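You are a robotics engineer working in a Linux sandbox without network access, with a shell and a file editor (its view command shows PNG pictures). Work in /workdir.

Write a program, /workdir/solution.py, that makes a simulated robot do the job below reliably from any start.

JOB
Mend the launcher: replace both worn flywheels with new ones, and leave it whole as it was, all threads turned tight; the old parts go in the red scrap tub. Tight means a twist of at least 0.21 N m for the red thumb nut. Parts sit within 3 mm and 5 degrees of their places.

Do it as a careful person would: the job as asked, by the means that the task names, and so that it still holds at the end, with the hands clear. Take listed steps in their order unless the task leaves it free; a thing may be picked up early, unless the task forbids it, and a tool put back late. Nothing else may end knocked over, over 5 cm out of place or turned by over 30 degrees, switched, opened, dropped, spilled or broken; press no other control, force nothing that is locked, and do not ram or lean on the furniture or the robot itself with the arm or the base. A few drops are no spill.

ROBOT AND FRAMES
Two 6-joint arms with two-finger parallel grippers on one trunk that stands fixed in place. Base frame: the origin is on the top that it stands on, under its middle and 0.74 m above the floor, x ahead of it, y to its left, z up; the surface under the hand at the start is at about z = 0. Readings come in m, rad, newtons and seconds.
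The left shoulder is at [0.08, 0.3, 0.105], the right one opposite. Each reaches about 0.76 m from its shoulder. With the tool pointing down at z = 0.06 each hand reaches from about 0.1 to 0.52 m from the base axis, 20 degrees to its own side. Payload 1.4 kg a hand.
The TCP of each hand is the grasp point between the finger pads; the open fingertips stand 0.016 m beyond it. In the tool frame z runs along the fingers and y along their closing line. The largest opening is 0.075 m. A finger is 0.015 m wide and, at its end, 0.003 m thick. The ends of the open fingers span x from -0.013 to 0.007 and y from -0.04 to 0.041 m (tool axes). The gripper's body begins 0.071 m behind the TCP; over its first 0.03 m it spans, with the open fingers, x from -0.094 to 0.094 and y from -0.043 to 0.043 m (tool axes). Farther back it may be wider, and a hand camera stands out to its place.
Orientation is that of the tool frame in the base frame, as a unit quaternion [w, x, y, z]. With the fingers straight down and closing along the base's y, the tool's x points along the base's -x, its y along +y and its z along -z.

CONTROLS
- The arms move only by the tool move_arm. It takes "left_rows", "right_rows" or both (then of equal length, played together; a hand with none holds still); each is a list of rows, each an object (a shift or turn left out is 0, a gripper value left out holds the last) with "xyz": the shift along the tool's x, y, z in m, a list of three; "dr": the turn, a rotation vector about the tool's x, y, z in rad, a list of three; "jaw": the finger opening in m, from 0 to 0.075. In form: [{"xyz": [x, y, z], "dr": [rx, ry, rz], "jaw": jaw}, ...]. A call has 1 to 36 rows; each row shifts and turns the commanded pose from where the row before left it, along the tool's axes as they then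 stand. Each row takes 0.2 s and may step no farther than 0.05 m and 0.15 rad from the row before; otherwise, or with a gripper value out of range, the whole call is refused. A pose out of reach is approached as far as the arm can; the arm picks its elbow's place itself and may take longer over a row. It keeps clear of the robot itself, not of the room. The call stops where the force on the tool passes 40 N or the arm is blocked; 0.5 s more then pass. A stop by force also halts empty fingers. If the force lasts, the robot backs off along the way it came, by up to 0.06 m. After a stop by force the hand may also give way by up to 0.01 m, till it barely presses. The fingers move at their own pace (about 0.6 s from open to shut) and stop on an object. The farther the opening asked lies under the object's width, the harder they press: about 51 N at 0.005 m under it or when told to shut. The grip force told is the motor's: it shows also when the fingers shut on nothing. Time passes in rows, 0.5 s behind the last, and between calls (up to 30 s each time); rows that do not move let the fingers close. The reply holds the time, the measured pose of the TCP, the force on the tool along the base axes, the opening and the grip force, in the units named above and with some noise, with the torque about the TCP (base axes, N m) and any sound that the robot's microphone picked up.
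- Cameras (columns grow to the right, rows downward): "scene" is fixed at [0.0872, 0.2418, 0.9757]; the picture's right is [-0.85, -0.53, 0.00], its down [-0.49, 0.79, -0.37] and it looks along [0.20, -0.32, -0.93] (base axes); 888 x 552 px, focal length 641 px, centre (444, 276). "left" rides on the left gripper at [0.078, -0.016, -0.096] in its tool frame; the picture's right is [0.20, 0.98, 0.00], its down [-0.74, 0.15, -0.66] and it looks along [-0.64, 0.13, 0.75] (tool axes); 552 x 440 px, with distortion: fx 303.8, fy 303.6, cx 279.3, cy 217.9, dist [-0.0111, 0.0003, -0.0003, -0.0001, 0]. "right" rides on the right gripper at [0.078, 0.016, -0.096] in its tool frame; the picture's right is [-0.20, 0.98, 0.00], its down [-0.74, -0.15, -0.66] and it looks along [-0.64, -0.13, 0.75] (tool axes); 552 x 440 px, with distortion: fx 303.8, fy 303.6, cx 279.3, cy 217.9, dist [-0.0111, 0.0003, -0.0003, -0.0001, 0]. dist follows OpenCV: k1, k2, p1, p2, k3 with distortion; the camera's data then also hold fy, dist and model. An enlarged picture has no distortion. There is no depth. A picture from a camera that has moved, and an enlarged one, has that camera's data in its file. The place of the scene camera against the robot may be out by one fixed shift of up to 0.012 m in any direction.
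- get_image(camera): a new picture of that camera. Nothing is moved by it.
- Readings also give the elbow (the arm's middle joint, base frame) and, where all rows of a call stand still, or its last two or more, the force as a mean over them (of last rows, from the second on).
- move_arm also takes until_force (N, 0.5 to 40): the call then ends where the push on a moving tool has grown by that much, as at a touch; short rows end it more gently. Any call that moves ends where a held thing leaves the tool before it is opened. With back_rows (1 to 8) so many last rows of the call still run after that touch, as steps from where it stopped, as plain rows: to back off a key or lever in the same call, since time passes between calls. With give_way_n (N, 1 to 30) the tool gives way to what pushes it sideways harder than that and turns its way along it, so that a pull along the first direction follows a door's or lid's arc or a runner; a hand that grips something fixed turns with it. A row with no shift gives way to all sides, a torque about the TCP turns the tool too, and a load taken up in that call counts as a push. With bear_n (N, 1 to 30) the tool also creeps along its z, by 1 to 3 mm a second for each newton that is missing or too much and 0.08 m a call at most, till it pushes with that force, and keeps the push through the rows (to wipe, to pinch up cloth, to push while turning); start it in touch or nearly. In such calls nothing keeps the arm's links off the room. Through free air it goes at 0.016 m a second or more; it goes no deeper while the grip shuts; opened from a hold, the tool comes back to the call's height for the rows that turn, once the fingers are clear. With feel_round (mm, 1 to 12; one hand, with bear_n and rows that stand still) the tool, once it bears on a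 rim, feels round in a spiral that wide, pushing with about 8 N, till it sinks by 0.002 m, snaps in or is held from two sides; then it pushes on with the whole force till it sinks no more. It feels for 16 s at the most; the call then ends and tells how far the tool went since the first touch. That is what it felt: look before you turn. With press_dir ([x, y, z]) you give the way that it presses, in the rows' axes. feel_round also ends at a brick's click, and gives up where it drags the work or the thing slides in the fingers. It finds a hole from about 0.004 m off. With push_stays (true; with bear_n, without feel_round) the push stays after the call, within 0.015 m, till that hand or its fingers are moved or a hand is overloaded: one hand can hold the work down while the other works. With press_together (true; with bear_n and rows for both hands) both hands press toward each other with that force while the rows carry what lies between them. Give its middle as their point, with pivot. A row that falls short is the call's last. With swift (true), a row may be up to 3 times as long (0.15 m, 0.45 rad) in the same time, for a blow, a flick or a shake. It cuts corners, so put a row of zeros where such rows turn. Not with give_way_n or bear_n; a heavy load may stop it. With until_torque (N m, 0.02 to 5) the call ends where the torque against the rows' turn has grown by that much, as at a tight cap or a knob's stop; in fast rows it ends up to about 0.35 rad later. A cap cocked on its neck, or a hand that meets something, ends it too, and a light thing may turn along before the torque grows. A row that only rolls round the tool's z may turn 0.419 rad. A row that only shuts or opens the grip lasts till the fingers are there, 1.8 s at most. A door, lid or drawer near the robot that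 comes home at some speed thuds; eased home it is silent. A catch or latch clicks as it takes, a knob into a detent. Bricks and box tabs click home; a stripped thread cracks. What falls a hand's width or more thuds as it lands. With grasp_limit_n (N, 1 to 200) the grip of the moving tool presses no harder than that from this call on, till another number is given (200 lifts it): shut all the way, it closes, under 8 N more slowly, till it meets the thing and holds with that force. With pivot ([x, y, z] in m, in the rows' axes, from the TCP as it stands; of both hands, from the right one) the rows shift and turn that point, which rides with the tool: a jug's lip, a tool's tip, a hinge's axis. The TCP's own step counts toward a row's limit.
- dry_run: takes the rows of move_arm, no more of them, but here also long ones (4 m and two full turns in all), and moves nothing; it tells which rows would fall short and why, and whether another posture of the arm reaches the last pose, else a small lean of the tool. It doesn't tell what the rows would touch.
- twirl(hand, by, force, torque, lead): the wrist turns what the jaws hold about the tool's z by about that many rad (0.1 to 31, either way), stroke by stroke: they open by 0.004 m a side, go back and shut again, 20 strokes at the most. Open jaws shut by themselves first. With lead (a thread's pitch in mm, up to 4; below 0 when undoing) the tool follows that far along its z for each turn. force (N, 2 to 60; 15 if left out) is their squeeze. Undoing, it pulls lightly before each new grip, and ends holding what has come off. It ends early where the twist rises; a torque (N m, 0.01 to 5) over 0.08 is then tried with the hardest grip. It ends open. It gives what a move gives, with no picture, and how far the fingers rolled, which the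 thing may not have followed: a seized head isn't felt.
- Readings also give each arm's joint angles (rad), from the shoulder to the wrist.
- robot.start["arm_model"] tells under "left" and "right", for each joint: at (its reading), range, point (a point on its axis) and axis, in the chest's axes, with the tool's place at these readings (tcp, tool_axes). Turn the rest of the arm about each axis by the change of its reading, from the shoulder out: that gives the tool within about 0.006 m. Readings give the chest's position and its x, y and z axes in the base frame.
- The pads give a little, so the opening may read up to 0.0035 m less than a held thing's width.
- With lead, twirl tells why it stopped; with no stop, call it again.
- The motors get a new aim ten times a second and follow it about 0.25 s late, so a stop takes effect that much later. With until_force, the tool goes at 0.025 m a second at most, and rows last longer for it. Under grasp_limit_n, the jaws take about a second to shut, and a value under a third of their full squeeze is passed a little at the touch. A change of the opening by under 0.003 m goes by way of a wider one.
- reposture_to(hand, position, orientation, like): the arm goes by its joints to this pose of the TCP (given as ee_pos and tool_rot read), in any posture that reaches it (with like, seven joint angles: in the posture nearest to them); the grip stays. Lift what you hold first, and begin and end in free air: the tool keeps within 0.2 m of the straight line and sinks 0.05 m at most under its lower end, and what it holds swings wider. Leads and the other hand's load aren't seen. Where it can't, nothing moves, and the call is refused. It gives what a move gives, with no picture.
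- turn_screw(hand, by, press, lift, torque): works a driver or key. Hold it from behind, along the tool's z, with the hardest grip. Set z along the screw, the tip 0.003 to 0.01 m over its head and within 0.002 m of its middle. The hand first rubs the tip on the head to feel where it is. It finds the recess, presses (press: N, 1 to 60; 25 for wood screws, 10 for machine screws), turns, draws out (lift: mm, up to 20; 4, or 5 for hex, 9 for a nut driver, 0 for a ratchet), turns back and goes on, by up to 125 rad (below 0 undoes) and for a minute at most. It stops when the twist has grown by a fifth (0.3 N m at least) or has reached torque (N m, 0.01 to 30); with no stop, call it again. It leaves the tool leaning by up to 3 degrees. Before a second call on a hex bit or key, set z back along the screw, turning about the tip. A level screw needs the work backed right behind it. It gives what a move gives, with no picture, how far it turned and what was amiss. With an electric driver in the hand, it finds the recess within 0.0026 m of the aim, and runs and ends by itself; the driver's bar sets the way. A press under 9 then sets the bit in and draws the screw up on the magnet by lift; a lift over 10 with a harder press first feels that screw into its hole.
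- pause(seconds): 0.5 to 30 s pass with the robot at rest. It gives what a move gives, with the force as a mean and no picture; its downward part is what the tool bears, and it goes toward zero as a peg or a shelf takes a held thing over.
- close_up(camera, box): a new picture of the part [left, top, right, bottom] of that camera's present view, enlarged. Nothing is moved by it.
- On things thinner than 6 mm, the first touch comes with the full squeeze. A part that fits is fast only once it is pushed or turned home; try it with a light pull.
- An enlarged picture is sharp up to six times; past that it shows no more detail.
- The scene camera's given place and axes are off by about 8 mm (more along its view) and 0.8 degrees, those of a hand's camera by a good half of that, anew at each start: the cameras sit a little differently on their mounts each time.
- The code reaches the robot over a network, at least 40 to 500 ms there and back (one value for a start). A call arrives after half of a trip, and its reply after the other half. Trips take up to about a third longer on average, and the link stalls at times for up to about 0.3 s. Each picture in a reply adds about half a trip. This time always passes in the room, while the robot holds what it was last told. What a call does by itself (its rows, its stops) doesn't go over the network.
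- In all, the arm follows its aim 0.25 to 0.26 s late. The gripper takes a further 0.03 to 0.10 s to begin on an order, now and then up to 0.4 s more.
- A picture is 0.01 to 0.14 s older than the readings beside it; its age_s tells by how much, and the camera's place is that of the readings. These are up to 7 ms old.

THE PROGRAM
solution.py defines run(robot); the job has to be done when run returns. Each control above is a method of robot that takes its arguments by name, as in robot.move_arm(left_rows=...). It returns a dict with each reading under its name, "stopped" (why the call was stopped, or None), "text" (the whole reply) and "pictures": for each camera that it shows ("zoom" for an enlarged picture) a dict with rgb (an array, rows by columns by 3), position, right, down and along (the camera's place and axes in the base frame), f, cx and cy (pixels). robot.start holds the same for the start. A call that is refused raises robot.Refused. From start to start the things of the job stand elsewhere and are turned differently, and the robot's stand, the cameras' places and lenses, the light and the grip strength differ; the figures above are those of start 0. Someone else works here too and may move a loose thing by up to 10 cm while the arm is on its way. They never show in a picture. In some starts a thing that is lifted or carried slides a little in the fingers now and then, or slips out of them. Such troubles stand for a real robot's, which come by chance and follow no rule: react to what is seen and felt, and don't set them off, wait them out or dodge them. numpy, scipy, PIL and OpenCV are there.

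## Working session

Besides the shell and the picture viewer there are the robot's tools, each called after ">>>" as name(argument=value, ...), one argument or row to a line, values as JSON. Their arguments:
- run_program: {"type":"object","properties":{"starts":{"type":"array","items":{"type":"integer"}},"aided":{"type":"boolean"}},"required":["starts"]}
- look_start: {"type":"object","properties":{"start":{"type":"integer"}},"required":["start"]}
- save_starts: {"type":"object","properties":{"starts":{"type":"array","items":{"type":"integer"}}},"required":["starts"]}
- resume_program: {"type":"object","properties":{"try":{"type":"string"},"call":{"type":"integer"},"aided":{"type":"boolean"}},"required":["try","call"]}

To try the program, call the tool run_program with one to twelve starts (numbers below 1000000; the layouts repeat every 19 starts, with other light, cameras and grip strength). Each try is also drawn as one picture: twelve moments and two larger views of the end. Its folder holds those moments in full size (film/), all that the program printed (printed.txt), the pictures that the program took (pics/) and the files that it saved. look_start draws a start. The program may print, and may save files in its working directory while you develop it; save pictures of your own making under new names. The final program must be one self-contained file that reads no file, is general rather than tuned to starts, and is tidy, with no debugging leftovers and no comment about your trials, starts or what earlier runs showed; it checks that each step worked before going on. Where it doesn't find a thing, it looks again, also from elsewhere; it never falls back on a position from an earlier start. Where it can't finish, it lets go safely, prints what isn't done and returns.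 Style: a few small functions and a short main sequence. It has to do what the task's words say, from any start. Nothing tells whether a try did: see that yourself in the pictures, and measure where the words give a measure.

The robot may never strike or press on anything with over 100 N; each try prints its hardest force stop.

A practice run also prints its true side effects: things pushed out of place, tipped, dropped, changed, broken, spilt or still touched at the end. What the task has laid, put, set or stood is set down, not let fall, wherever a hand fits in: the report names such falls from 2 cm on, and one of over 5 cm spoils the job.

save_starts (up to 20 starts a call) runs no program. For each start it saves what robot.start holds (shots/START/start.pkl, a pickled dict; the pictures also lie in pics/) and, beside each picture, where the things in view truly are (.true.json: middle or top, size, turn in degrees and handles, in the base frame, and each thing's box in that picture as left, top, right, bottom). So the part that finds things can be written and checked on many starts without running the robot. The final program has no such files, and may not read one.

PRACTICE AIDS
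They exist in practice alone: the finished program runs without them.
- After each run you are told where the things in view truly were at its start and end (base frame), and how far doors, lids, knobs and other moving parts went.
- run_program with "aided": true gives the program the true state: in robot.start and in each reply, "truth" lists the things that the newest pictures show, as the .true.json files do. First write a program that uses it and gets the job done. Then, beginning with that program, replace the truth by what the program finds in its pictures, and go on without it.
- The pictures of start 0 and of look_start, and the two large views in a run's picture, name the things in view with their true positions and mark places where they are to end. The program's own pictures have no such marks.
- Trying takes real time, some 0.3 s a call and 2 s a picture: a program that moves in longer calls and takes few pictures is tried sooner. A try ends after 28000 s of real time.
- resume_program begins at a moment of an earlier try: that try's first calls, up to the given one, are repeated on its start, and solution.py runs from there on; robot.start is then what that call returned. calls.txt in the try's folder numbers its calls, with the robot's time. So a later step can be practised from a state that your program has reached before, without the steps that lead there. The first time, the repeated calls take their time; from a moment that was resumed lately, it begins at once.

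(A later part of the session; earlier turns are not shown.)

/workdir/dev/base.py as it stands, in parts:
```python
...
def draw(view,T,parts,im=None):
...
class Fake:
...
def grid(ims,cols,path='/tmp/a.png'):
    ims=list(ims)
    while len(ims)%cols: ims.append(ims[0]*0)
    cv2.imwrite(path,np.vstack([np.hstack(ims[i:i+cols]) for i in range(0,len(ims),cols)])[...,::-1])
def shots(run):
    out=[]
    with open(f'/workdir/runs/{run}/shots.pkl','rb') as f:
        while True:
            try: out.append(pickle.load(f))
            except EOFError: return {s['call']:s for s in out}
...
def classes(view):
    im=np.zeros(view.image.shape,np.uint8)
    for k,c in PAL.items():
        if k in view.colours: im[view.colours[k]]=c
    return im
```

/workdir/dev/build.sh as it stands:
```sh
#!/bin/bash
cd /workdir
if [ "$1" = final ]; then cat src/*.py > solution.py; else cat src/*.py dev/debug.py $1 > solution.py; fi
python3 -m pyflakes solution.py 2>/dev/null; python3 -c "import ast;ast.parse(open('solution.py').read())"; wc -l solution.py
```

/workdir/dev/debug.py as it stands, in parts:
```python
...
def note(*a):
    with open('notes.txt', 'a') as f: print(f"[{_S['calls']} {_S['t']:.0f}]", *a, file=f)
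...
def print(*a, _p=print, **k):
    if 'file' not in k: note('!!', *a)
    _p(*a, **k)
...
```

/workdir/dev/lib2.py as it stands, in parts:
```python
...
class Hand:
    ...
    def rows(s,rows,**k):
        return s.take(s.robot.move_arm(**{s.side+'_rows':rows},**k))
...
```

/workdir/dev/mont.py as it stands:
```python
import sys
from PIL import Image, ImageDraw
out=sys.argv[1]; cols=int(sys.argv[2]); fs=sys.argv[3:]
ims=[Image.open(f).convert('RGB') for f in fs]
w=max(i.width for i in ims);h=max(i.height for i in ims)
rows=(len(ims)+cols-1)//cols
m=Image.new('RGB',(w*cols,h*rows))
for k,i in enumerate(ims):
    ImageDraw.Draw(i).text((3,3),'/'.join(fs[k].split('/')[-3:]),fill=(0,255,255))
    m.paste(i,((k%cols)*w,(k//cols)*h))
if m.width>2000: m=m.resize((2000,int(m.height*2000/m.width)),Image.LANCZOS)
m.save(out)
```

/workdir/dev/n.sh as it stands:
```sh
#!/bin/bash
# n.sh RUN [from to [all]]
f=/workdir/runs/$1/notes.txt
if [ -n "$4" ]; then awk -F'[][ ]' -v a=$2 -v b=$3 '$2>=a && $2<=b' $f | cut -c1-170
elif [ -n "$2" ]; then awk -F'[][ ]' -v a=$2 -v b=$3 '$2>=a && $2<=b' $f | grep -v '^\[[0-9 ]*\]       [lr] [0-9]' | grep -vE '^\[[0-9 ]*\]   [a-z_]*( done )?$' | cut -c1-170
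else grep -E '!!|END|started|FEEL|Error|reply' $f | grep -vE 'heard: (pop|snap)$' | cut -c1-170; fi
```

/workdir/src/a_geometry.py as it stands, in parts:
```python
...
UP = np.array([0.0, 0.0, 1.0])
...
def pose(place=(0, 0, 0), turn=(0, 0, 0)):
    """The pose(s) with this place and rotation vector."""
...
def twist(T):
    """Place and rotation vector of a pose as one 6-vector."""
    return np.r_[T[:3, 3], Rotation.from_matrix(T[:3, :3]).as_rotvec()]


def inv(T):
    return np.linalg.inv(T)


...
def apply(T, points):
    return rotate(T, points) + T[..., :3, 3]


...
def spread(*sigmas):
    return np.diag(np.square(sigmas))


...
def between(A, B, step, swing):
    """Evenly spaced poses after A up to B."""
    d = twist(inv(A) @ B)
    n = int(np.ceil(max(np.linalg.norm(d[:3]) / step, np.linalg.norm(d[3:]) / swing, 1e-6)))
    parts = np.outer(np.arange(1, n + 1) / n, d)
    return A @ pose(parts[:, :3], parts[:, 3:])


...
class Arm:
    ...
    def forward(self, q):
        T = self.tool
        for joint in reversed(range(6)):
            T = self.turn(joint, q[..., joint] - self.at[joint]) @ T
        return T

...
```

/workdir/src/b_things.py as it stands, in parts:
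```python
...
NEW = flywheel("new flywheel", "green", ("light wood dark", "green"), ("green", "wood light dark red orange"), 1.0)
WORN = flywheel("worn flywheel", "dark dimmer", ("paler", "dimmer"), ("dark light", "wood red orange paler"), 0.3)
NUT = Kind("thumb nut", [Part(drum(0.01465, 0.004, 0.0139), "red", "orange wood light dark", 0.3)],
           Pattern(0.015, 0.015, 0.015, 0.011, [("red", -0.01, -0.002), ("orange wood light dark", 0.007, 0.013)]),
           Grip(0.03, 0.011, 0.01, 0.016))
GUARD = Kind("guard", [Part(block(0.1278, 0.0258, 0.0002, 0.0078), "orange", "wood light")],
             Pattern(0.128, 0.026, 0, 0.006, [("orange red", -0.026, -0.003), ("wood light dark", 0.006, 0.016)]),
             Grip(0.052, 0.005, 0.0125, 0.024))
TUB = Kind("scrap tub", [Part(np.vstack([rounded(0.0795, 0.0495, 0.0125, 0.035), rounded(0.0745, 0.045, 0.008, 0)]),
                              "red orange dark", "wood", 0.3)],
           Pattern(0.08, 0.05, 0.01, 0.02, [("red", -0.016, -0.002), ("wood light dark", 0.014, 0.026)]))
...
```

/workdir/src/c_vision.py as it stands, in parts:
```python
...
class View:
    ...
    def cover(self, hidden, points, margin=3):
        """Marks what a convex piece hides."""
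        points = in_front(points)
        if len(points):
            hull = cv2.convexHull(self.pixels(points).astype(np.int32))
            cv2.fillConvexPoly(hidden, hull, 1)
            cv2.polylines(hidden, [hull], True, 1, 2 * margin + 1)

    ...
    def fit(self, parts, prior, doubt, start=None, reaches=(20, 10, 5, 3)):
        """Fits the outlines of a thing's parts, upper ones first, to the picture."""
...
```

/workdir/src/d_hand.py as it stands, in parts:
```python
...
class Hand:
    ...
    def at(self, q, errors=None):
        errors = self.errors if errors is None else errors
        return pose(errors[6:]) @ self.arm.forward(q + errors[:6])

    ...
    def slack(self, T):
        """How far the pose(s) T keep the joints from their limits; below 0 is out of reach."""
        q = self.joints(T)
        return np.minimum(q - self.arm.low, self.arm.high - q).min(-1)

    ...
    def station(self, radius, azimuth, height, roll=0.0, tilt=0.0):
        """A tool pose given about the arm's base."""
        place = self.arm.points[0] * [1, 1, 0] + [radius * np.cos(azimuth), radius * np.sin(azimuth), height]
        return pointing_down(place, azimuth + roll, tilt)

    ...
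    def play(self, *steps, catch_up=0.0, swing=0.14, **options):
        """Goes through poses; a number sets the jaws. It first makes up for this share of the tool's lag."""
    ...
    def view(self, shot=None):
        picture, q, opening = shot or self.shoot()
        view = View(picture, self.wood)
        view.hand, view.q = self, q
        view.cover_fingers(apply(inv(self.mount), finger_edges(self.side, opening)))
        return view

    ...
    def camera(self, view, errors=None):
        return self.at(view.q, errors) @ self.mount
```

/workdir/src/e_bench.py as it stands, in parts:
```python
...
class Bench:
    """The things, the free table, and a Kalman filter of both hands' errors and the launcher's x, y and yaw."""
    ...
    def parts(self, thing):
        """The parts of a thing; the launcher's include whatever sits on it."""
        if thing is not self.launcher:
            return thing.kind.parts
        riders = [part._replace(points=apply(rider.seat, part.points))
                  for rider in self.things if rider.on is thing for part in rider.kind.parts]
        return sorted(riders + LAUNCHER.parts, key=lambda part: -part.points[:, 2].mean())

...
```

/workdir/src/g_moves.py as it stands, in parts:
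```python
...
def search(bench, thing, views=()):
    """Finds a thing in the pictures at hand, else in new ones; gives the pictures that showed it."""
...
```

View /tmp/a.png

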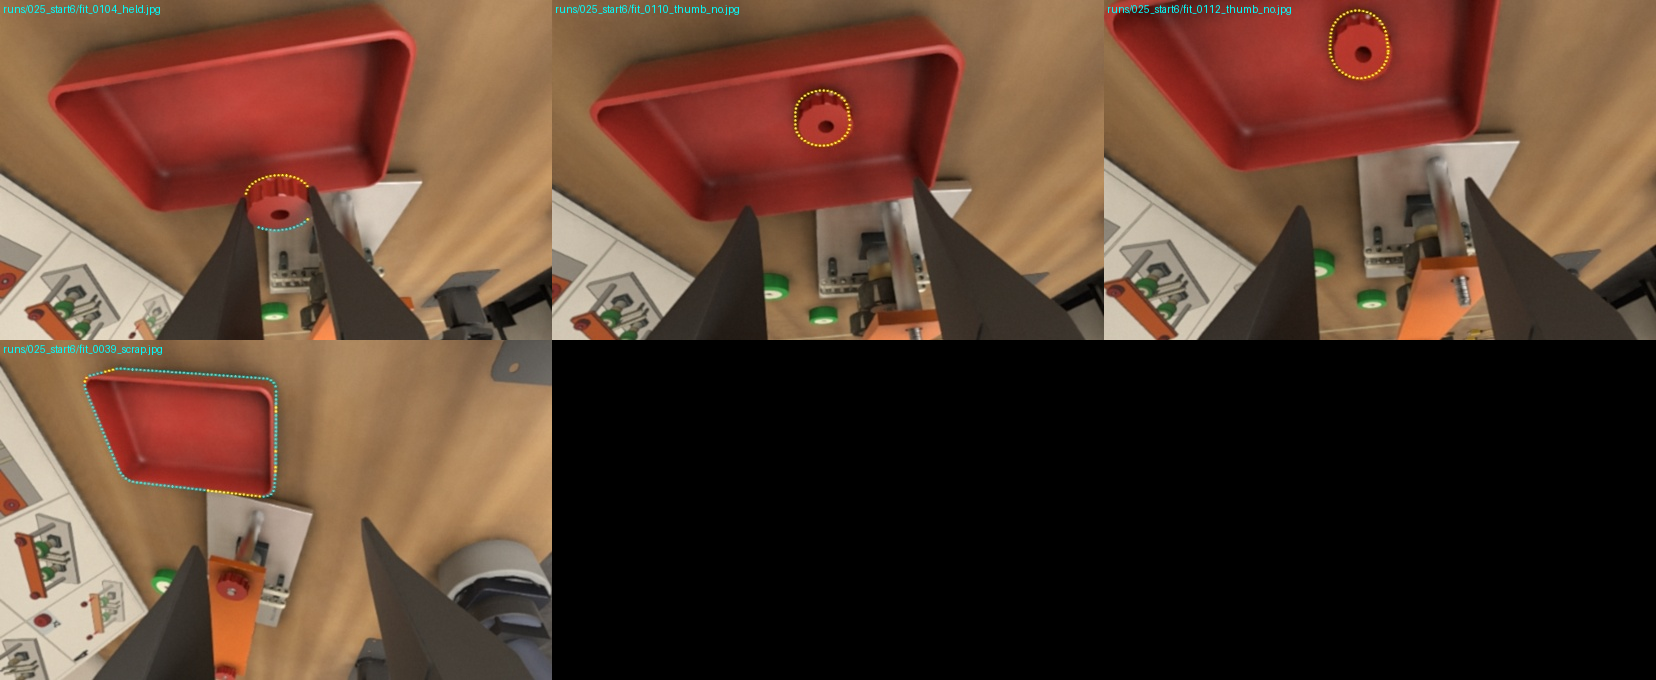

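```bash
cd /workdir; grep -m1 'would meet' runs/025_start10/notes.txt | cut -c1-400; grep -l 'out of reach' runs/025*/notes.txt; cat > /tmp/q.py <<'EOF'
exec(open('/workdir/dev/base.py').read())
S=shots('025_start10'); B=Bench(Fake(10)); H=B.hands[1]
print(H.arm.points, H.arm.low, H.arm.high)
for c in (178,184,268):
    s=S[c]; q=s['shot'][1]; T=H.arm.forward(q); print(c,q,T[:3,3],T[:3,0],T[:3,2])
EOF
python3 /tmp/q.py; for s in 5; do n=$(grep -m1 '!!' runs/025_start$s/notes.txt | tr -d '[' | cut -d' ' -f1); dev/n.sh 025_start$s $((n-10)) $((n+32)) all | cut -c1-150; done
```

```text
[270 585]       reply None right hand out of reach, approached as far as the arm can: row 2 (row 2: the arm would meet the robot's body; short by 0.003 m and 0.0 rad)
runs/025_start10/notes.txt
[[ 0.06  -0.3    0.064]
 [ 0.08  -0.3    0.105]
 [ 0.196 -0.299  0.343]
 [ 0.447 -0.297  0.361]
 [ 0.485 -0.297  0.286]
 [ 0.444 -0.297  0.252]] [-2.533 -1.486  0.55  -1.476  0.135 -1.979] [2.969 2.009 3.004 1.476 3.007 1.979]
178 [-0.141 -0.549  2.378  1.35   1.377 -1.677] [ 0.187 -0.329  0.08 ] [-0.039 -0.98  -0.195] [-0.009  0.196 -0.981]
184 [-0.128 -0.553  2.418  1.312  1.385 -1.682] [ 0.187 -0.329  0.071] [-0.021 -0.982 -0.187] [-0.011  0.187 -0.982]
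268 [-0.133 -0.558  2.422  1.303  1.378 -1.651] [ 0.187 -0.328  0.07 ] [-0.055 -0.98  -0.193] [ 0.001  0.193 -0.981]
[271 579]       r 20 at [ 185.8 -454.   189.5] miss [-1.6 -2.7  0.5] [-0.3 -0.2 -0.4] f [ 0.   2.2 -3.2] m -0.02 w 74.9 g 0.0
[271 579]   pick
[272 580]       l 1 at [184.5 456.4 189.4] miss [0. 0. 0.] [0. 0. 0.] f [-0.2  0.5  0.1] m 0.01 w 74.9 g 0.1
[273 582]       l 6 at [243.9 349.3  71.8] miss [ 0.5  0.6 -1.8] [0.2 0.4 0. ] f [-0.3 -0.1  2. ] m -0.07 w 74.9 g 0.0
[274 582]     locate guard l274 151/151,151/151 sd=1.5 at [245.17 350.46  -0.96] yaw -135.3 d=[-0.09 -0.31 -0.85]
[275 584]       l 1 at [243.8 349.2  71.4] miss [0. 0. 0.] [0. 0. 0.] f [0.1 0.3 0. ] m 0.01 w 69.6 g 0.0
[276 585]       l 5 at [246.9 350.8  38.9] miss [-2.6 -1.2 -0.4] [-0.1  0.2 -0.1] f [0.  0.6 0.4] m 0.03 w 69.6 g 0.2
[277 587]       l 5 at [244.3 349.8  16.7] miss [-0.  -0.2 -0.2] [-0.1  0.2 -0. ] f [-0.1  0.5  0.9] m 0.01 w 69.6 g 0.0
[278 588]       l 1 at [243.5 350.   15.9] miss [0. 0. 0.] [0. 0. 0.] f [ 1.3 -0.2  1.2] m 0.02 w 51.4 g 50.0
[279 589]       l 2 at [241.9 349.3  48. ] miss [2.4 0.2 5.5] [ 0.  -0.5  0.2] f [-0.6 -1.4 -2.4] m -0.02 w 51.4 g 50.4
[279 589]   pick done <wheel 244 349 36 y45 t0>
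[279 589]   mount
[279 589]   slide_on
[280 592]       reply stopped in row 8 (left hand): the held thing left the tool; the commanded pose is now the measured one stopped in row 8 (left ha
[280 592] !! Trying again: the left hand was stopped (stopped in row 8 (left hand): the held thing left the tool; the commanded pose is now the measur
[280 592]   make_safe
[281 592]       l 2 at [241.8 350.9 194. ] miss [-0.1 -0.   0.8] [ 0.3 -0.4  0. ] f [-0.2 -1.3 -1.5] m 0.0 w 11.9 g 0.1
[282 594]       l 3 at [241.4 350.6 229.2] miss [0.3 0.2 5.6] [ 0.3 -1.1 -0.1] f [ 0.  -0.4 -0.9] m -0.03 w 74.5 g 0.1
[282 594]   make_safe done <wheel 243 351 4 y44 t0>
[282 594]   plan guard at [244.83 352.46   0.  ] left tilt 0.1 relay False
[282 594]   pick
[283 595]       l 1 at [241.4 350.7 229.2] miss [0. 0. 0.] [0. 0. 0.] f [ 0.3  0.1 -0.5] m -0.01 w 74.5 g 0.1
[284 597]       l 5 at [243.6 351.1  73.2] miss [ 0.3  0.5 -3.2] [0.2 0.3 0. ] f [-0.2  0.8  2.1] m -0.03 w 74.5 g 0.0
[285 597]     locate guard l285 150/150,150/150 sd=1.5 at [242.46 351.75  -0.76] yaw -136.6 d=[-2.37 -0.7  -0.76]
[286 599]       l 1 at [242.9 351.1  71. ] miss [0. 0. 0.] [0. 0. 0.] f [-0.7  1.5  0.7] m -0.08 w 69.6 g 0.0
[287 600]       l 5 at [242.3 352.4  39.8] miss [-0.7 -1.5 -1.1] [-0.3  0.3 -0. ] f [0.6 1.1 0.7] m 0.05 w 69.6 g 0.1
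[288 602]       l 5 at [242.1 351.6  16.3] miss [-0.5 -0.7  0.4] [ 0.1 -0.2  0.1] f [-0.4  0.8  0.3] m -0.06 w 69.6 g 0.1
[289 603]       l 1 at [242.3 351.2  16.3] miss [0. 0. 0.] [0. 0. 0.] f [-0.3  0.8  0.6] m -0.02 w 51.4 g 49.5
[290 604]       l 2 at [240.  350.5  48.6] miss [1.5 0.4 5.1] [-0.  -0.3 -0.1] f [-1.3 -0.6 -2.3] m 0.0 w 41.3 g 0.0
[290 604] !! Trying again: the guard did not come along.
[290 604]   make_safe
[291 606]       l 2 at [240.3 350.7  49.7] miss [-0.3 -0.2 -1.1] [ 0.2 -0.1 -0.1] f [-1.4 -0.8 -0.3] m 0.01 w 53.6 g 0.0
[292 607]       l 3 at [240.1 349.8  89.6] miss [-0.   0.7 -1. ] [ 0.2 -0.3  0. ] f [-0.2 -1.  -0.6] m 0.01 w 74.9 g 0.1
[292 607]   make_safe done <wheel 240 349 4 y43 t0>
[292 607]   plan guard at [240.84 351.31   0.  ] left tilt 0.1 relay False
[292 607]   pick
[293 608]       l 1 at [240.1 349.8  89.6] miss [0. 0. 0.] [0. 0. 0.] f [-0.4 -0.8 -0.5] m -0.01 w 74.9 g 0.1
[294 609]       l 1 at [241.4 350.8  74.8] miss [-1.5 -0.3 -4.8] [-0.1  0.1 -0.1] f [0.8 0.2 1.9] m 0.05 w 74.9 g 0.1
[295 609]     locate guard l295 149/149,149/149 sd=1.5 at [239.12 350.86  -0.67] yaw -136.8 d=[-1.71 -0.45 -0.67]
[296 610]       l 1 at [241.  350.5  73.4] miss [0. 0. 0.] [0. 0. 0.] f [ 1.  -0.6  0.5] m 0.04 w 70.0 g 0.1
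[297 612]       l 5 at [239.6 351.7  41.6] miss [-1.3 -1.7 -2.8] [-0.2  0.2  0.1] f [ 0.2 -1.2  0.4] m 0.02 w 70.0 g 0.1
[298 614]       l 5 at [237.7 349.8  17.9] miss [ 0.5  0.2 -1.2] [-0.1  0.1  0.2] f [0.4 0.  0.1] m -0.03 w 70.0 g 0.1
[299 615]       l 1 at [238.  350.2  16.8] miss [0. 0. 0.] [0. 0. 0.] f [0.2 0.3 2.2] m 0.03 w 51.4 g 49.7
[300 616]       l 2 at [234.1 348.2  49.8] miss [4.1 1.8 4. ] [ 0.3 -0.3  0.2] f [-1.4 -0.8 -3.6] m 0.03 w 51.4 g 50.2
[300 616]   pick done <wheel 236 347 37 y43 t1>
[300 616]   mount
[300 616]   slide_on
[301 624]       l 21 at [225.9  78.3 164.6] miss [-0.5  0.8 -3.6] [ 0.2 -0.1 -0.1] f [-2.6  1.7 -1.2] m 0.03 w 51.4 g 50.2
[302 624]     load guard 124/157 shift [ 0.4  -0.34  0.11] turn [-0.01  0.06 -0.05]
[302 624]     locate launcher l302 13/24 sd=None at [225.36  77.8   -0.42] yaw 91.4 d=[ 0.05 -0.03 -0.42] e=[0.01 0.24 0.43] [ 0.07 -0.    0.02]
[303 626]       l 3 at [227.2  48.9 188.1] miss [-1.   0.2  2.9] [-0.2 -0.3 -0.1] f [-3.6  4.7 -5.4] m -0.01 w 51.4 g 49.7
[304 626]     load guard 143/158 shift [ 0.74  0.02 -0.18] turn [-0.14 -0.13  0.01]
[304 626]     locate launcher l304 16/32,17/32 sd=1.4 at [224.89  76.85   0.19] yaw 91.5 d=[-0.39 -1.08  0.21] e=[-0.7  -0.25 -0.17] [ 0.04 -0.12 -0.0
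[305 628]       l 3 at [156.4  73.9 178.6] miss [-0.9  3.5  2.4] [ 0.2 -0.   0.3] f [ 2.2 -2.9  1.2] m -0.03 w 51.4 g 49.8
[306 628]     load guard 128/159 shift [ 0.32 -0.02 -0.02] turn [-0.25 -0.04  0.05]
[306 628]     locate launcher l306 85/88,86/89 sd=0.8 at [224.74  76.58   0.32] yaw 91.4 d=[-0.13 -1.26  0.33] e=[-0.89 -0.7  -0.02] [-0.17 -0.12  0.0
[307 629]       l 2 at [226.7  76.9 168.6] miss [-1.8 -0.4  2.2] [-0.1  0.1  0.1] f [-2.7  3.3 -4. ] m 0.06 w 51.4 g 50.3
[308 631]       l 5 at [224.5  77.7 148.1] miss [ 0.4 -1.2 -2.2] [-0.4 -0.2  0.1] f [ 1.8 -1.2  0.3] m -0.03 w 51.4 g 49.9
[309 633]       l 5 at [224.7  77.4 145.4] miss [ 0.2 -0.9  0.4] [-0.3  0.  -0.2] f [ 0.7 -1.2 -0.8] m -0.01 w 51.4 g 50.1
[310 634]       l 5 at [225.1  76.1 145.7] miss [-0.2  0.4  0.1] [ 0.1 -0.1 -0.2] f [ 1.1 -1.2  0.2] m -0.02 w 51.4 g 49.8
[311 636]       l 5 at [225.   75.8 141.2] miss [ -0.1   0.7 -11.4] [ 1.3  0.8 -0.2] f [ 1.8 -1.3  8.9] m 0.02 w 51.4 g 49.9
[312 636]     load guard 132/157 shift [-0.6   0.02  0.01] turn [-0.1   1.25 -0.01]
[312 636]     started False -0.1
```

```bash
cd /workdir; for s in 11 12 13; do echo == $s; for n in $(grep '!! Try' runs/025_start$s/notes.txt | tr -d '[' | cut -d' ' -f1); do dev/n.sh 025_start$s $((n-5)) $((n+6)) | grep -E 'plan|locate (new|guard)|!!' | cut -c1-150; done; done; for s in 1 3 4 5 7 8 9 10 11 12 13; do echo -n "$s: "; grep started runs/025_start$s/notes.txt | awk '{printf "%s%s ", substr($4,1,1), $5}'; echo -n ' | '; grep -B1 'turn_tight done' runs/025_start$s/notes.txt | awk '/twist/{printf "%s ", $4} /turn_tight/{printf "%s %s; ", $5, $7}'; grep END runs/025_start$s/notes.txt; done
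```

```text
== 11
[243 560]   plan new flywheel at [445.05 281.47  -0.49] left tilt 0.1 relay False
[246 565]     locate new flywheel l246 121/122,121/122 sd=0.4 at [433.   278.49  -1.41] yaw 5.1 d=[-12.05  -2.99  -0.92]
[246 565] !! Trying again: the new flywheel has moved.
[248 568]   plan new flywheel at [433.   278.49  -1.41] left tilt 0.1 relay False
[251 570]     locate new flywheel l251 8/124,120/121 sd=0.4 at [387.5  278.65  -1.35] yaw -0.5 d=[-45.5    0.16   0.06]
[251 570] !! Trying again: the new flywheel has moved.
[246 565]     locate new flywheel l246 121/122,121/122 sd=0.4 at [433.   278.49  -1.41] yaw 5.1 d=[-12.05  -2.99  -0.92]
[246 565] !! Trying again: the new flywheel has moved.
[248 568]   plan new flywheel at [433.   278.49  -1.41] left tilt 0.1 relay False
[251 570]     locate new flywheel l251 8/124,120/121 sd=0.4 at [387.5  278.65  -1.35] yaw -0.5 d=[-45.5    0.16   0.06]
[251 570] !! Trying again: the new flywheel has moved.
[253 573]   plan new flywheel at [387.5  278.65  -1.35] left tilt 0.1 relay False
[256 576]     locate new flywheel l256 125/125,126/126 sd=0.3 at [387.76 279.7   -1.8 ] yaw 0.4 d=[ 0.26  1.05 -0.45]
== 12
[278 584]   plan guard at [319.16  49.61   2.69] right tilt 0.0 relay False
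[281 588]     locate guard r281 0/156,177/183 sd=0.4 at [261.83 115.73   1.89] yaw 150.2 d=[-57.33  66.12  -0.79]
[281 588] !! Trying again: the guard has moved.
[283 591]   plan guard at [261.83 115.73   1.89] right tilt 0.0 relay False
[286 593]     locate guard r286 160/160,160/160 sd=1.4 at [260.47 115.07   4.3 ] yaw 150.3 d=[-1.36 -0.65  2.4 ]
== 13
[222 515]   plan new flywheel at [253.87 383.75  -0.71] left tilt 0.0 relay False
[226 526]     locate new flywheel l226 2/130,148/148 sd=0.2 at [244.38 407.17  -1.28] yaw -2.7 d=[-9.49 23.43 -0.57]
[226 526] !! Trying again: the new flywheel has moved.
[228 528]   plan new flywheel at [244.38 407.17  -1.28] left tilt 0.0 relay False
[231 530]     locate new flywheel l231 2/130,151/151 sd=0.2 at [233.33 434.47  -1.05] yaw 0.4 d=[-11.04  27.3    0.23]
[231 530] !! Trying again: the new flywheel has moved.
[226 526]     locate new flywheel l226 2/130,148/148 sd=0.2 at [244.38 407.17  -1.28] yaw -2.7 d=[-9.49 23.43 -0.57]
[226 526] !! Trying again: the new flywheel has moved.
[228 528]   plan new flywheel at [244.38 407.17  -1.28] left tilt 0.0 relay False
[231 530]     locate new flywheel l231 2/130,151/151 sd=0.2 at [233.33 434.47  -1.05] yaw 0.4 d=[-11.04  27.3    0.23]
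[231 530] !! Trying again: the new flywheel has moved.
[233 533]   plan new flywheel at [233.33 434.47  -1.05] left tilt 0.0 relay False
[236 535]     locate new flywheel l236 125/125,125/125 sd=0.4 at [233.54 434.36  -0.83] yaw 0.2 d=[ 0.21 -0.11  0.22]
1: F-2.9 F-3.3 F-2.0 F-2.5 F-2.7 F-2.6 T-10.3 F-3.8 T-18.8 T-12.6 T-8.8 T-8.4  | 0.41 True 0.4; 0.45 True -0.3; [508 1140] END real 1727
3: T-8.3 T-8.6 T-11.2 T-8.1 T-9.1  | 0.39 True -0.7; 0.43 True -0.4; [474 992] END real 1520
4: T-12.3 T-12.7 T-9.6 T-8.5 T-10.4  | 0.43 True 0.3; 0.4 True -0.9; [449 1018] END real 1560
5: T-10.2 T-13.1 F-0.1 F-0.3 F0.2 F-0.3 T-13.4 T-8.1 T-10.0  | 0.44 True 0.2; 0.46 True -0.5; [500 1009] END real 1560
7: T-13.8 F-2.9 F-3.7 F-2.4 F-2.2 T-11.2 T-12.2 T-9.9 T-8.3  | 0.46 True -0.8; 0.4 True 0.4; [454 1043] END real 1533
8: F-4.2 T-18.8 F-3.6 T-18.8 T-10.1 T-7.6 T-9.6  | 0.42 True -0.4; 0.49 True -1.1; [461 982] END real 1490
9: T-12.0 F-2.9 F-3.1 F-2.6 F-3.3 T-13.1 T-9.2 T-8.6 T-9.1  | 0.41 True -0.4; 0.44 True -0.6; [477 1071] END real 1679
10: T-9.6 T-9.4  | [383 699] END real 940
11: T-11.8 T-10.6 T-8.9 T-9.2 T-8.7  | 0.43 True -0.2; 0.45 True -1.1; [463 1045] END real 1595
12: T-11.7 F-3.2 F-3.8 F-3.0 F-3.7 T-10.0 T-11.7 F2.6 F2.4 F1.9 F1.7 F2.1 F2.0 T-7.3 F-1.8 F-2.5 T-8.9  | 0.4 True -0.3; 0.37 True -1.0; [487 1009] END real 1567
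13: T-12.3 T-11.0 T-12.3 T-7.2 T-10.6  | 0.39 True -0.0; 0.42 True 0.0; [428 939] END real 1433
```

```bash
cd /workdir; grep -nE 'MOVE [456]' runs/025_start1/notes.txt | cut -c1-80; grep -E 'scrap|<worn' runs/025_start1/notes.txt | cut -c1-200 | tail -14; cat dev/p1.py | head -50
```

```text
227:[193 494] MOVE 4 scrap worn flywheel  real 747
261:[214 522] MOVE 5 scrap worn flywheel  real 786
293:[234 553] MOVE 6 fit_on new flywheel  real 826
[56 114]     locate scrap tub r39 136/142,136/142 sd=0.9 at [ 332.77 -150.16   -0.29] yaw -0.5 d=[-3.23 -6.16 -0.29]
[108 288]   unscrew done  turns 6.4 <launc 406 108 62 y-99 t0> <thumb 389 -1 130 y31 t2> <wheel 406 108 104 y-99 t0> <worn  398 57 69 y-99 t0> <worn  413 158 69 y-99 t0>
[166 449]   unscrew done  turns 6.5 <launc 405 108 62 y-98 t0> <thumb 421 217 129 y87 t1> <wheel 405 108 104 y-98 t0> <worn  412 159 69 y-98 t0>
[193 494] MOVE 4 scrap worn flywheel  real 747
[201 506]   pick done <worn  398 58 128 y-98 t1>
[203 510]     locate scrap tub l203 56/139,44/140 sd=None at [ 332.77 -150.16   -0.29] yaw -0.5 d=[-0.  0.  0.]
[205 512]     locate scrap tub l205 68/115,52/112 sd=3.0 at [ 343.36 -151.08   -0.18] yaw 0.1 d=[10.59 -0.92  0.11]
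[207 513]     locate scrap tub l207 90/172,56/166 sd=1.3 at [ 336.75 -150.45    0.6 ] yaw 0.2 d=[-6.61  0.63  0.78]
[214 522]   let_go done <worn  300 -140 14 y-55 t0>
[214 522] MOVE 5 scrap worn flywheel  real 786
[223 537]   pick done <worn  411 160 118 y-98 t1>
[225 542]     locate scrap tub l225 43/103,50/106 sd=None at [ 336.75 -150.45    0.6 ] yaw 0.2 d=[0. 0. 0.]
[227 544]     locate scrap tub l227 55/101,70/101 sd=2.9 at [ 344.98 -159.66   -0.17] yaw 0.6 d=[ 8.24 -9.21 -0.77]
[234 553]   let_go done <scrap 339 -147 18 y-90 t0> <scrap 339 -147 4 y-90 tNone> <worn  307 -142 14 y-55 t0> <worn  386 -152 14 y-171 t0>
exec(open('/workdir/dev/base.py').read())
LAY={0:((0.213,0.09,-98),(0.403,-0.105),(0.414,0.004),(0.332,-0.245)),1:((0.406,0.108,-98),(0.276,0.355),(0.379,0.312),(0.332,-0.145)),2:((0.288,-0.002,-133),(0.223,0.22),(0.341,0.22),(0.332,-0.245)),
3:((0.382,-0.302,-82),(0.196,-0.118),(0.424,-0.047),(0.332,-0.545)),4:((0.226,0.075,-87),(0.364,-0.034),(0.361,0.072),(0.282,-0.195)),5:((0.227,0.077,-89),(0.395,-0.013),(0.368,0.216),(0.332,-0.145)),
6:((0.291,0.057,-99),(0.382,0.289),(0.427,0.113),(0.332,-0.245)),7:((0.235,-0.004,-104),(0.386,-0.027),(0.31,0.218),(0.332,-0.245)),8:((0.226,0.064,-80),(0.396,0.155),(0.259,0.369),(0.332,-0.145)),
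9:((0.262,0.085,-58),(0.425,0.238),(0.437,0.358),(0.332,-0.145)),10:((0.227,-0.011,-108),(0.414,-0.063),(0.203,0.217),(0.332,-0.245)),11:((0.373,0.072,-73),(0.283,0.308),(0.449,0.279),(0.332,-0.145)),
12:((0.3,-0.076,-31),(0.158,0.156),(0.401,0.118),(0.332,-0.345)),13:((0.337,0.088,-65),(0.262,0.382),(0.319,0.297),(0.332,-0.145)),14:((0.276,0.068,-68),(0.44,0.016),(0.3,0.3),(0.332,-0.245)),
15:((0.268,0.047,-75),(0.276,0.253),(0.431,0.193),(0.332,-0.245)),16:((0.247,0.086,-72),(0.412,0.009),(0.249,0.29),(0.332,-0.145)),17:((0.383,0.064,-94),(0.452,0.342),(0.243,0.06),(0.332,-0.145)),18:((0.263,0.056,-124),(0.045,0.152),(0.18,0.312),(0.282,-0.195))}
def mk(s):
    B=Bench(Fake(s));L,a,b,t=LAY[s]
    B.set_place(B.launcher,pose([L[0],L[1],0],np.radians(L[2])*UP));B.set_place(B.tub,pose([*t,0]))
    for w,p in zip(B.new,sorted([a,b],key=lambda p:-p[1])): B.set_place(w,pose([*p,0]))
    B.bare[:]=(CELLS[...,0]>0)&(CELLS[...,0]<0.51);return B
if __name__=='__main__':
  for s in map(int,sys.argv[1:]):
    B=mk(s);out=[];t0=time.time()
    for th,goal in [(t,None) for t in B.nuts+[B.guard]]+[(t,tub_spots) for t in B.worn]+[(t,seat_spots) for t in B.new+[B.guard]+B.nuts]:
        txt=th.name[0]
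        for k in range(3):
            try: H,hold,stops=plan(B,th,goal and goal(B,th))
            except Trouble as e: txt+=' FAIL';break
            hs=B.heights(th);c0=costs(hs,H,th.kind,hold,th.place[None]).min()
            sp=stops if stops is not None else (goal or table_spots)(B,th)
            c=costs(hs,H,th.kind,hold,sp).min(1)+2*apart(sp,th.place)
            txt+=f"{H.side[0].upper()}{tilt_of(hold)*10:.0f}({c0-2*tilt_of(hold):.1f},{c.min()-2*tilt_of(hold):.1f})"
            th.on=B.launcher if (goal is seat_spots and stops is None) else None;B.set_place(th,sp[c.argmin()])
            if stops is None:break
        out.append(txt)
    print(s,*out,round(time.time()-t0))
```

```bash
cd /workdir; grep -h 'locate scrap' runs/025*/notes.txt | awk '{printf "%s ", $7}' | tr ' ' '\n' | awk -F, '{print $NF}' | tr '\n' ' '; python3 dev/mont.py /tmp/a.png 3 runs/025_start1/fit_02{03,05,07,25,27}_scrap*.jpg $(ls runs/025_start7/fit_0[12]*scrap* | head -1)
```

```text
136/142 44/140 52/112 56/166 50/106 70/101 125/126 105/151 101/111 140/143 48/141 26/127 93/131 29/155 84/154 136/142 91/135 23/120 55/102 116/151 89/152 122/139 105/146 134/145 136/141 135/148 180/190 117/141 111/124 90/150 157/165 142/145 39/153 84/141 134/149 104/138 14/118 
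```

View /tmp/a.png

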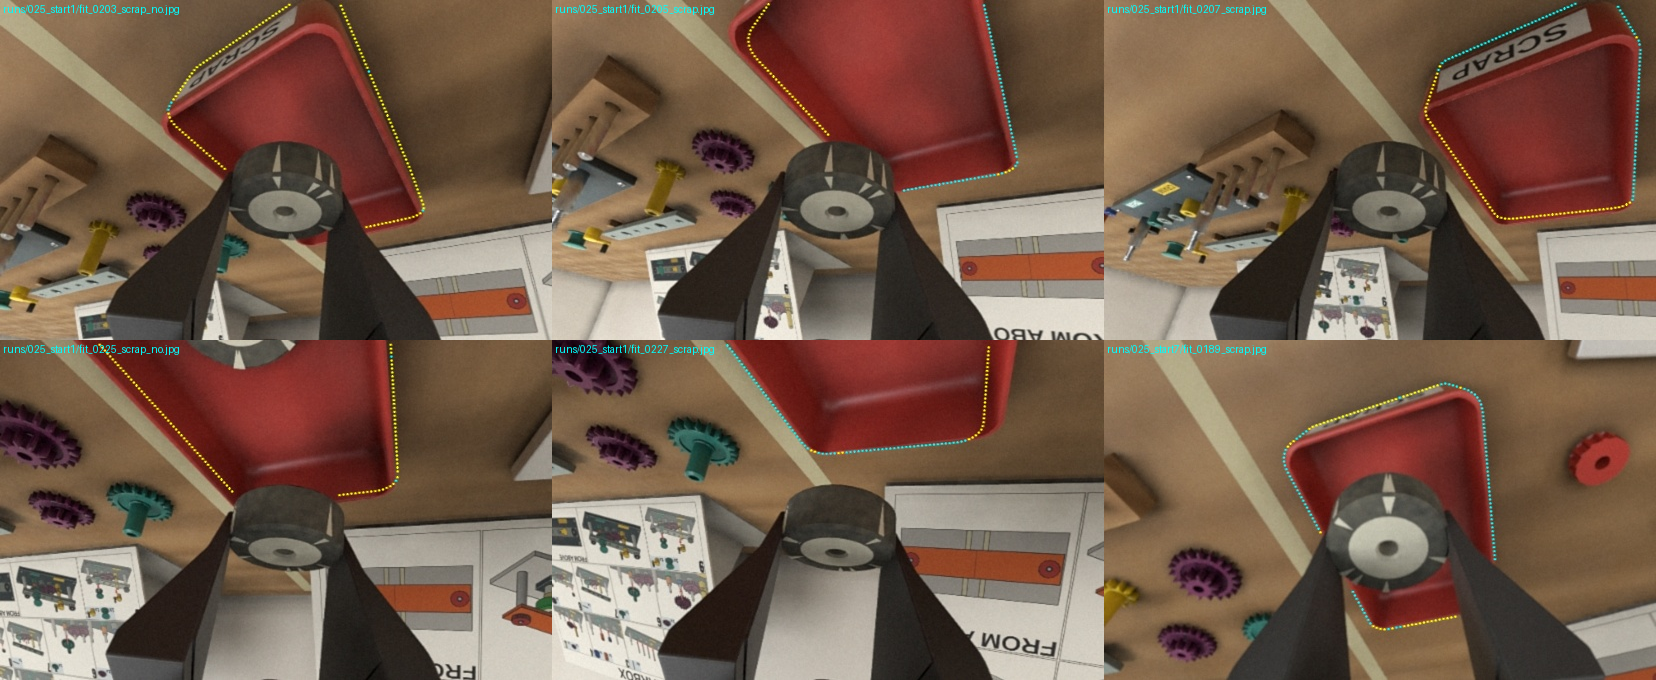

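```bash
cd /workdir; cat > dev/v4.py <<'EOF'
exec(open('/workdir/dev/base.py').read())
import collections
K={'new flywheel':(NEW,0.01),'red thumb nut':(NUT,0.007),'wheel guard':(GUARD,0.004),'scrap tub':(TUB,0.018)}
res=collections.defaultdict(list)
for run in sys.argv[1:]:
    S=shots(run); B=Bench(Fake(int(run.split('start')[1])))
    for c,s in S.items():
        if c<58 or s['wood'] is None or not s['truth']: continue
        H=B.hands[s['side']=='right']; H.errors=s['errors']; H.mount=s['mount']; H.wood=s['wood']; v=None
        for t in s['truth']:
            if t['name'] in K and 'centre' in t:
                kind,h=K[t['name']]; p=np.array(t['centre'])-h*UP
                if p[2]>0.01 or np.linalg.norm(p[:2]-H.at(s['shot'][1])[:2,3])>(0.09 if kind is TUB else 0.03): continue
                if kind is TUB and s['load']!='worn flywheel': continue
                if v is None:
                    v=H.view(s['shot']); cam=H.camera(v)
                    if s['load']:
                        k2=[k for k in (WORN,NEW,NUT,GUARD) if k.name==s['load']][0]; v.cover(v.hidden,apply(inv(s['hold']@H.mount),k2.parts[-1].points),8)
                T=inv(cam)@pose(p,np.radians(t['yaw']+(90 if kind is TUB else 0))*UP); row=[]
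                for z,a in ((0.0015,0.007),(0.004,0.007),(0.004,0.015),(0.008,0.015)):
                    f=v.fit(kind.parts,T,spread(0.02,0.02,z,a,a,0.15)); row.append((f.good/max(1,f.shown),(cam@f.pose)[2,3]*1000))
                res[kind.name].append(row)
for k,r in res.items():
    r=np.array(r); print(k,len(r),'ratio mean',r[:,:,0].mean(0),'min',r[:,:,0].min(0),'z mean',r[:,:,1].mean(0),'z sd',r[:,:,1].std(0))
print(np.array(res['scrap tub'])[:,:,0].T.round(2))
EOF
python3 dev/v4.py 025_start{1,3,4,5,7,8,9,11,12,13}
```

```text
thumb nut 40 ratio mean [0.966 0.974 0.973 0.973] min [0.867 0.889 0.889 0.881] z mean [-0.238 -0.794 -0.789 -0.932] z sd [0.337 1.01  1.003 1.161]
guard 22 ratio mean [0.999 0.999 0.999 0.999] min [0.967 0.967 0.967 0.973] z mean [0.394 0.42  0.417 0.42 ] z sd [1.585 1.658 1.674 1.683]
scrap tub 22 ratio mean [0.721 0.802 0.829 0.832] min [0.413 0.557 0.554 0.58 ] z mean [-0.656  0.338  0.417  0.449] z sd [1.309 3.513 3.642 3.751]
new flywheel 21 ratio mean [0.996 0.997 0.997 0.997] min [0.983 0.991 0.982 0.984] z mean [-0.944 -1.41  -1.371 -1.393] z sd [1.528 1.95  1.948 1.97 ]
[[0.41 0.59 0.44 0.53 0.76 0.58 0.82 0.9  0.9  0.95 0.59 0.96 0.75 0.57 0.77 0.89 0.46 0.86 0.75 0.55 1.   0.82]
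 [0.56 0.65 0.97 0.94 0.76 0.58 0.8  0.91 0.91 0.95 0.71 0.99 0.75 0.57 0.77 0.89 0.7  0.88 0.9  0.63 0.99 0.82]
 [0.61 0.96 0.96 0.96 0.75 0.57 0.82 0.93 0.93 0.95 0.75 0.99 0.75 0.55 0.78 0.9  0.71 0.88 0.91 0.73 1.   0.83]
 [0.66 0.95 0.96 0.96 0.74 0.58 0.83 0.92 0.92 0.95 0.75 0.99 0.76 0.59 0.77 0.9  0.72 0.88 0.89 0.73 1.   0.82]]
```

```bash
cd /workdir; cat > dev/v5.py <<'EOF'
exec(open('/workdir/dev/base.py').read())
out=[];R=[]
for run in sys.argv[1:]:
    S=shots(run); B=Bench(Fake(int(run.split('start')[1])))
    for c,s in S.items():
        if s['load']!='worn flywheel': continue
        H=B.hands[s['side']=='right']; H.errors=s['errors']; H.mount=s['mount']; H.wood=s['wood']
        for t in s['truth']:
            if t['name']=='scrap tub':
                p=np.array(t['centre'])-0.018*UP
                v=H.view(s['shot']); cam=H.camera(v); v.cover(v.hidden,apply(inv(s['hold']@H.mount),WORN.parts[-1].points),8)
                T=inv(cam)@pose(p,np.radians(t['yaw']+90)*UP); row=[]
                for i,o in (('red orange dark','wood'),('red orange dark','wood light'),('red','wood light'),('red orange','wood light dark'),('red','wood light dark orange')):
                    parts=[TUB.parts[0]._replace(inside=i,outside=o)]
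                    f=v.fit(parts,T,spread(0.02,0.02,0.004,0.012,0.012,0.15)); row.append(f.good/max(1,f.shown))
                    if len(row)==1: out.append((row[0],np.hstack([draw(v,f.pose,parts)[:260],classes(v)[:260]])))
                R.append(row)
print(np.array(R).T.round(2),np.mean(R,0)); out.sort(key=lambda o:o[0]); grid([o[1] for o in out[:3]],1)
EOF
python3 dev/v5.py 025_start{1,3,4,5,7,8,9,11,12,13}
```

```text
[[0.67 0.96 0.83 0.95 0.97 0.74 0.57 0.83 0.9  0.92 0.95 0.75 0.99 0.76 0.56 0.78 0.89 0.72 0.88 0.9  0.74 1.   0.82]
 [0.54 0.96 0.83 0.95 0.97 0.82 0.57 0.83 0.9  0.97 0.95 0.66 0.99 0.83 0.6  0.8  0.89 0.78 0.88 0.9  0.62 1.   0.82]
 [0.46 0.95 0.59 0.94 0.95 0.81 0.56 0.47 0.61 0.97 0.94 0.64 0.96 0.83 0.74 0.76 0.8  0.75 0.83 0.88 0.61 0.99 0.77]
 [0.69 0.96 0.76 0.97 0.97 0.78 0.89 0.91 0.96 0.97 0.95 0.68 0.99 0.84 0.92 0.79 0.9  0.86 0.89 0.97 0.62 1.   0.84]
 [0.71 0.95 0.64 0.99 0.94 0.8  0.84 0.77 0.57 0.98 0.94 0.66 0.95 0.84 0.71 0.74 0.74 0.86 0.84 0.96 0.64 0.93 0.72]] [0.831 0.83  0.774 0.874 0.814]
```

View /tmp/a.png

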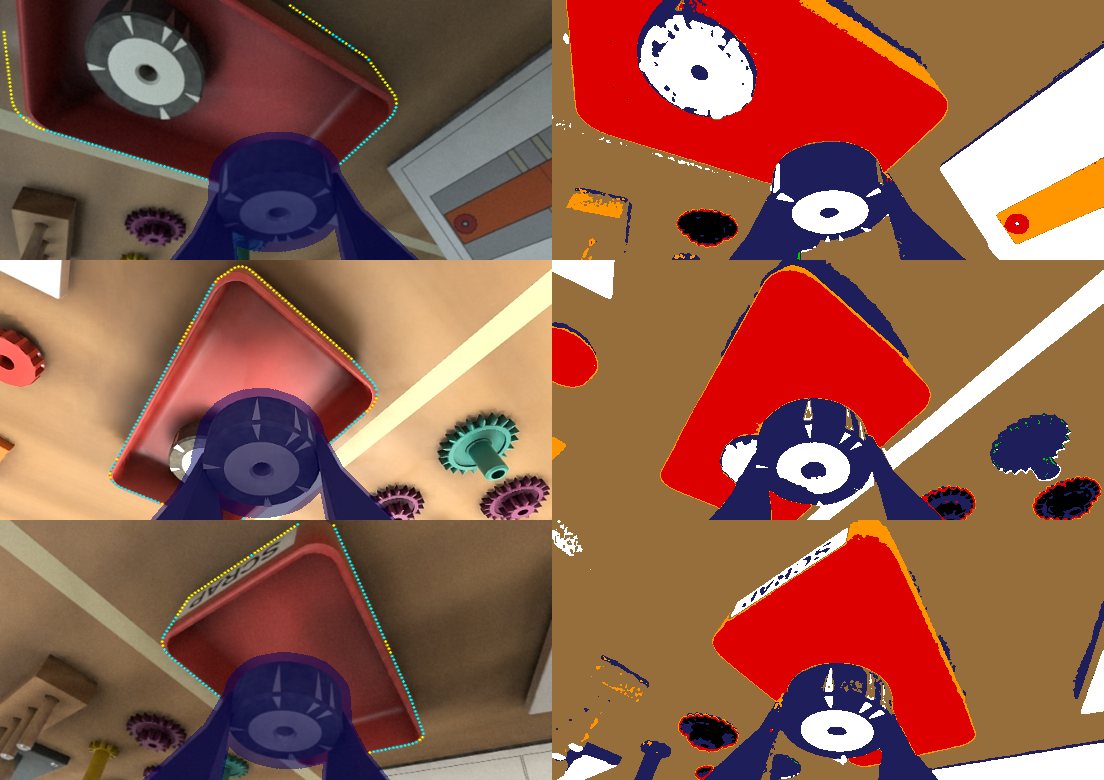

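```bash
cd /workdir; cat > exp/e4.py <<'EOF'
def _run(robot):
    bench = Bench(robot); hand = bench.hands[0]; rb = robot._r
    hand.play(*between(hand.tool, hand.station(0.24, 0, 0.2), 0.04, 0.14))
    for az in (0, 0.7, -0.8, -1.6):
      for roll in (0, 0.8, 1.57):
        out = []
        for tilt in (-0.3, 0, 0.3):
          for jaw in (0.05, 0.075):
            radii = np.arange(0.21, 0.06, -0.005); here = hand.arm.forward(hand.q); rows = []
            for T in [hand.station(0.24, az, 0.2, roll, tilt)] + [hand.station(r, az, 0.017, roll, tilt) for r in radii]:
                s, t = np.split(twist(inv(here) @ T), 2); rows.append(dict(xyz=s.tolist(), dr=t.tolist(), jaw=jaw)); here = T
            txt = rb.dry_run(left_rows=rows)['text']
            import re
            m = re.search(r'row (\d+): ([^;]*)', txt)
            if not out: note('RAW', txt[:300].replace('\n', ' | '))
            ok = [r for r in radii if hand.slack(hand.station(r, az, 0.017, roll, tilt)) > 0]
            out.append(f"t{tilt} j{jaw}: {radii[max(0, int(m[1]) - 2)]:.3f} {m[2][-12:]} k{min(ok, default=0):.3f}" if m else f"t{tilt} j{jaw}: none")
        note('X', az, roll, ' | '.join(out))
EOF
dev/build.sh exp/e4.py
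```

```text
1451 solution.py
```

>>> run_program(
  starts=[18],
  aided=true,
)

```text
start 18: the program ran to its end; ended at 16 s after 73 calls; force stops 0; side effects: none; picture: runs/026_start18/film.png
truly, at the start (base frame, m): launcher base middle [0.263, 0.056, 0.062], turned -124.0 degrees; wheel guard middle [0.263, 0.056, 0.104], turned -124.0 degrees; new flywheel middle [0.045, 0.152, 0.01], turned 111.0 degrees; new flywheel middle [0.18, 0.312, 0.01], turned -82.0 degrees; red thumb nut middle [0.324, 0.148, 0.115], turned -124.0 degrees; red thumb nut middle [0.201, -0.035, 0.115], turned -124.0 degrees; worn flywheel middle [0.291, 0.099, 0.069], turned -124.0 degrees; worn flywheel middle [0.234, 0.014, 0.069], turned -124.0 degrees; red scrap tub top [0.282, -0.195, 0.004], turned -90.0 degrees; drum gear middle [0.372, -0.355, 0.018], turned -79.0 degrees; double gear middle [0.287, -0.365, 0.01], turned -73.0 degrees; scrap tub middle [0.282, -0.195, 0.018], turned -90.0 degrees; double gear middle [0.362, -0.445, 0.01], turned -56.0 degrees; axle block middle [0.202, -0.415, 0.011], turned -90.0 degrees; launcher leaflet middle [0.567, -0.008, 0.133], turned -86.0 degrees; bearing bridge middle [0.352, -0.65, 0.016], turned -90.0 degrees
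truly, at the end (base frame, m): launcher base middle [0.263, 0.056, 0.062], turned -124.0 degrees; wheel guard middle [0.263, 0.056, 0.104], turned -124.0 degrees; new flywheel middle [0.045, 0.152, 0.01], turned 111.0 degrees; new flywheel middle [0.18, 0.312, 0.01], turned -82.0 degrees; red thumb nut middle [0.324, 0.148, 0.115], turned -124.0 degrees; red thumb nut middle [0.201, -0.035, 0.115], turned -124.0 degrees; worn flywheel middle [0.291, 0.099, 0.069], turned -124.0 degrees; worn flywheel middle [0.234, 0.014, 0.069], turned -124.0 degrees; red scrap tub top [0.282, -0.195, 0.004], turned -90.0 degrees; drum gear middle [0.372, -0.355, 0.018], turned -79.0 degrees; double gear middle [0.287, -0.365, 0.01], turned -73.0 degrees; scrap tub middle [0.282, -0.195, 0.018], turned -90.0 degrees; double gear middle [0.362, -0.445, 0.01], turned -56.0 degrees; axle block middle [0.202, -0.415, 0.011], turned -90.0 degrees; launcher leaflet middle [0.567, -0.008, 0.133], turned -86.0 degrees; bearing bridge middle [0.352, -0.65, 0.016], turned -90.0 degrees
```

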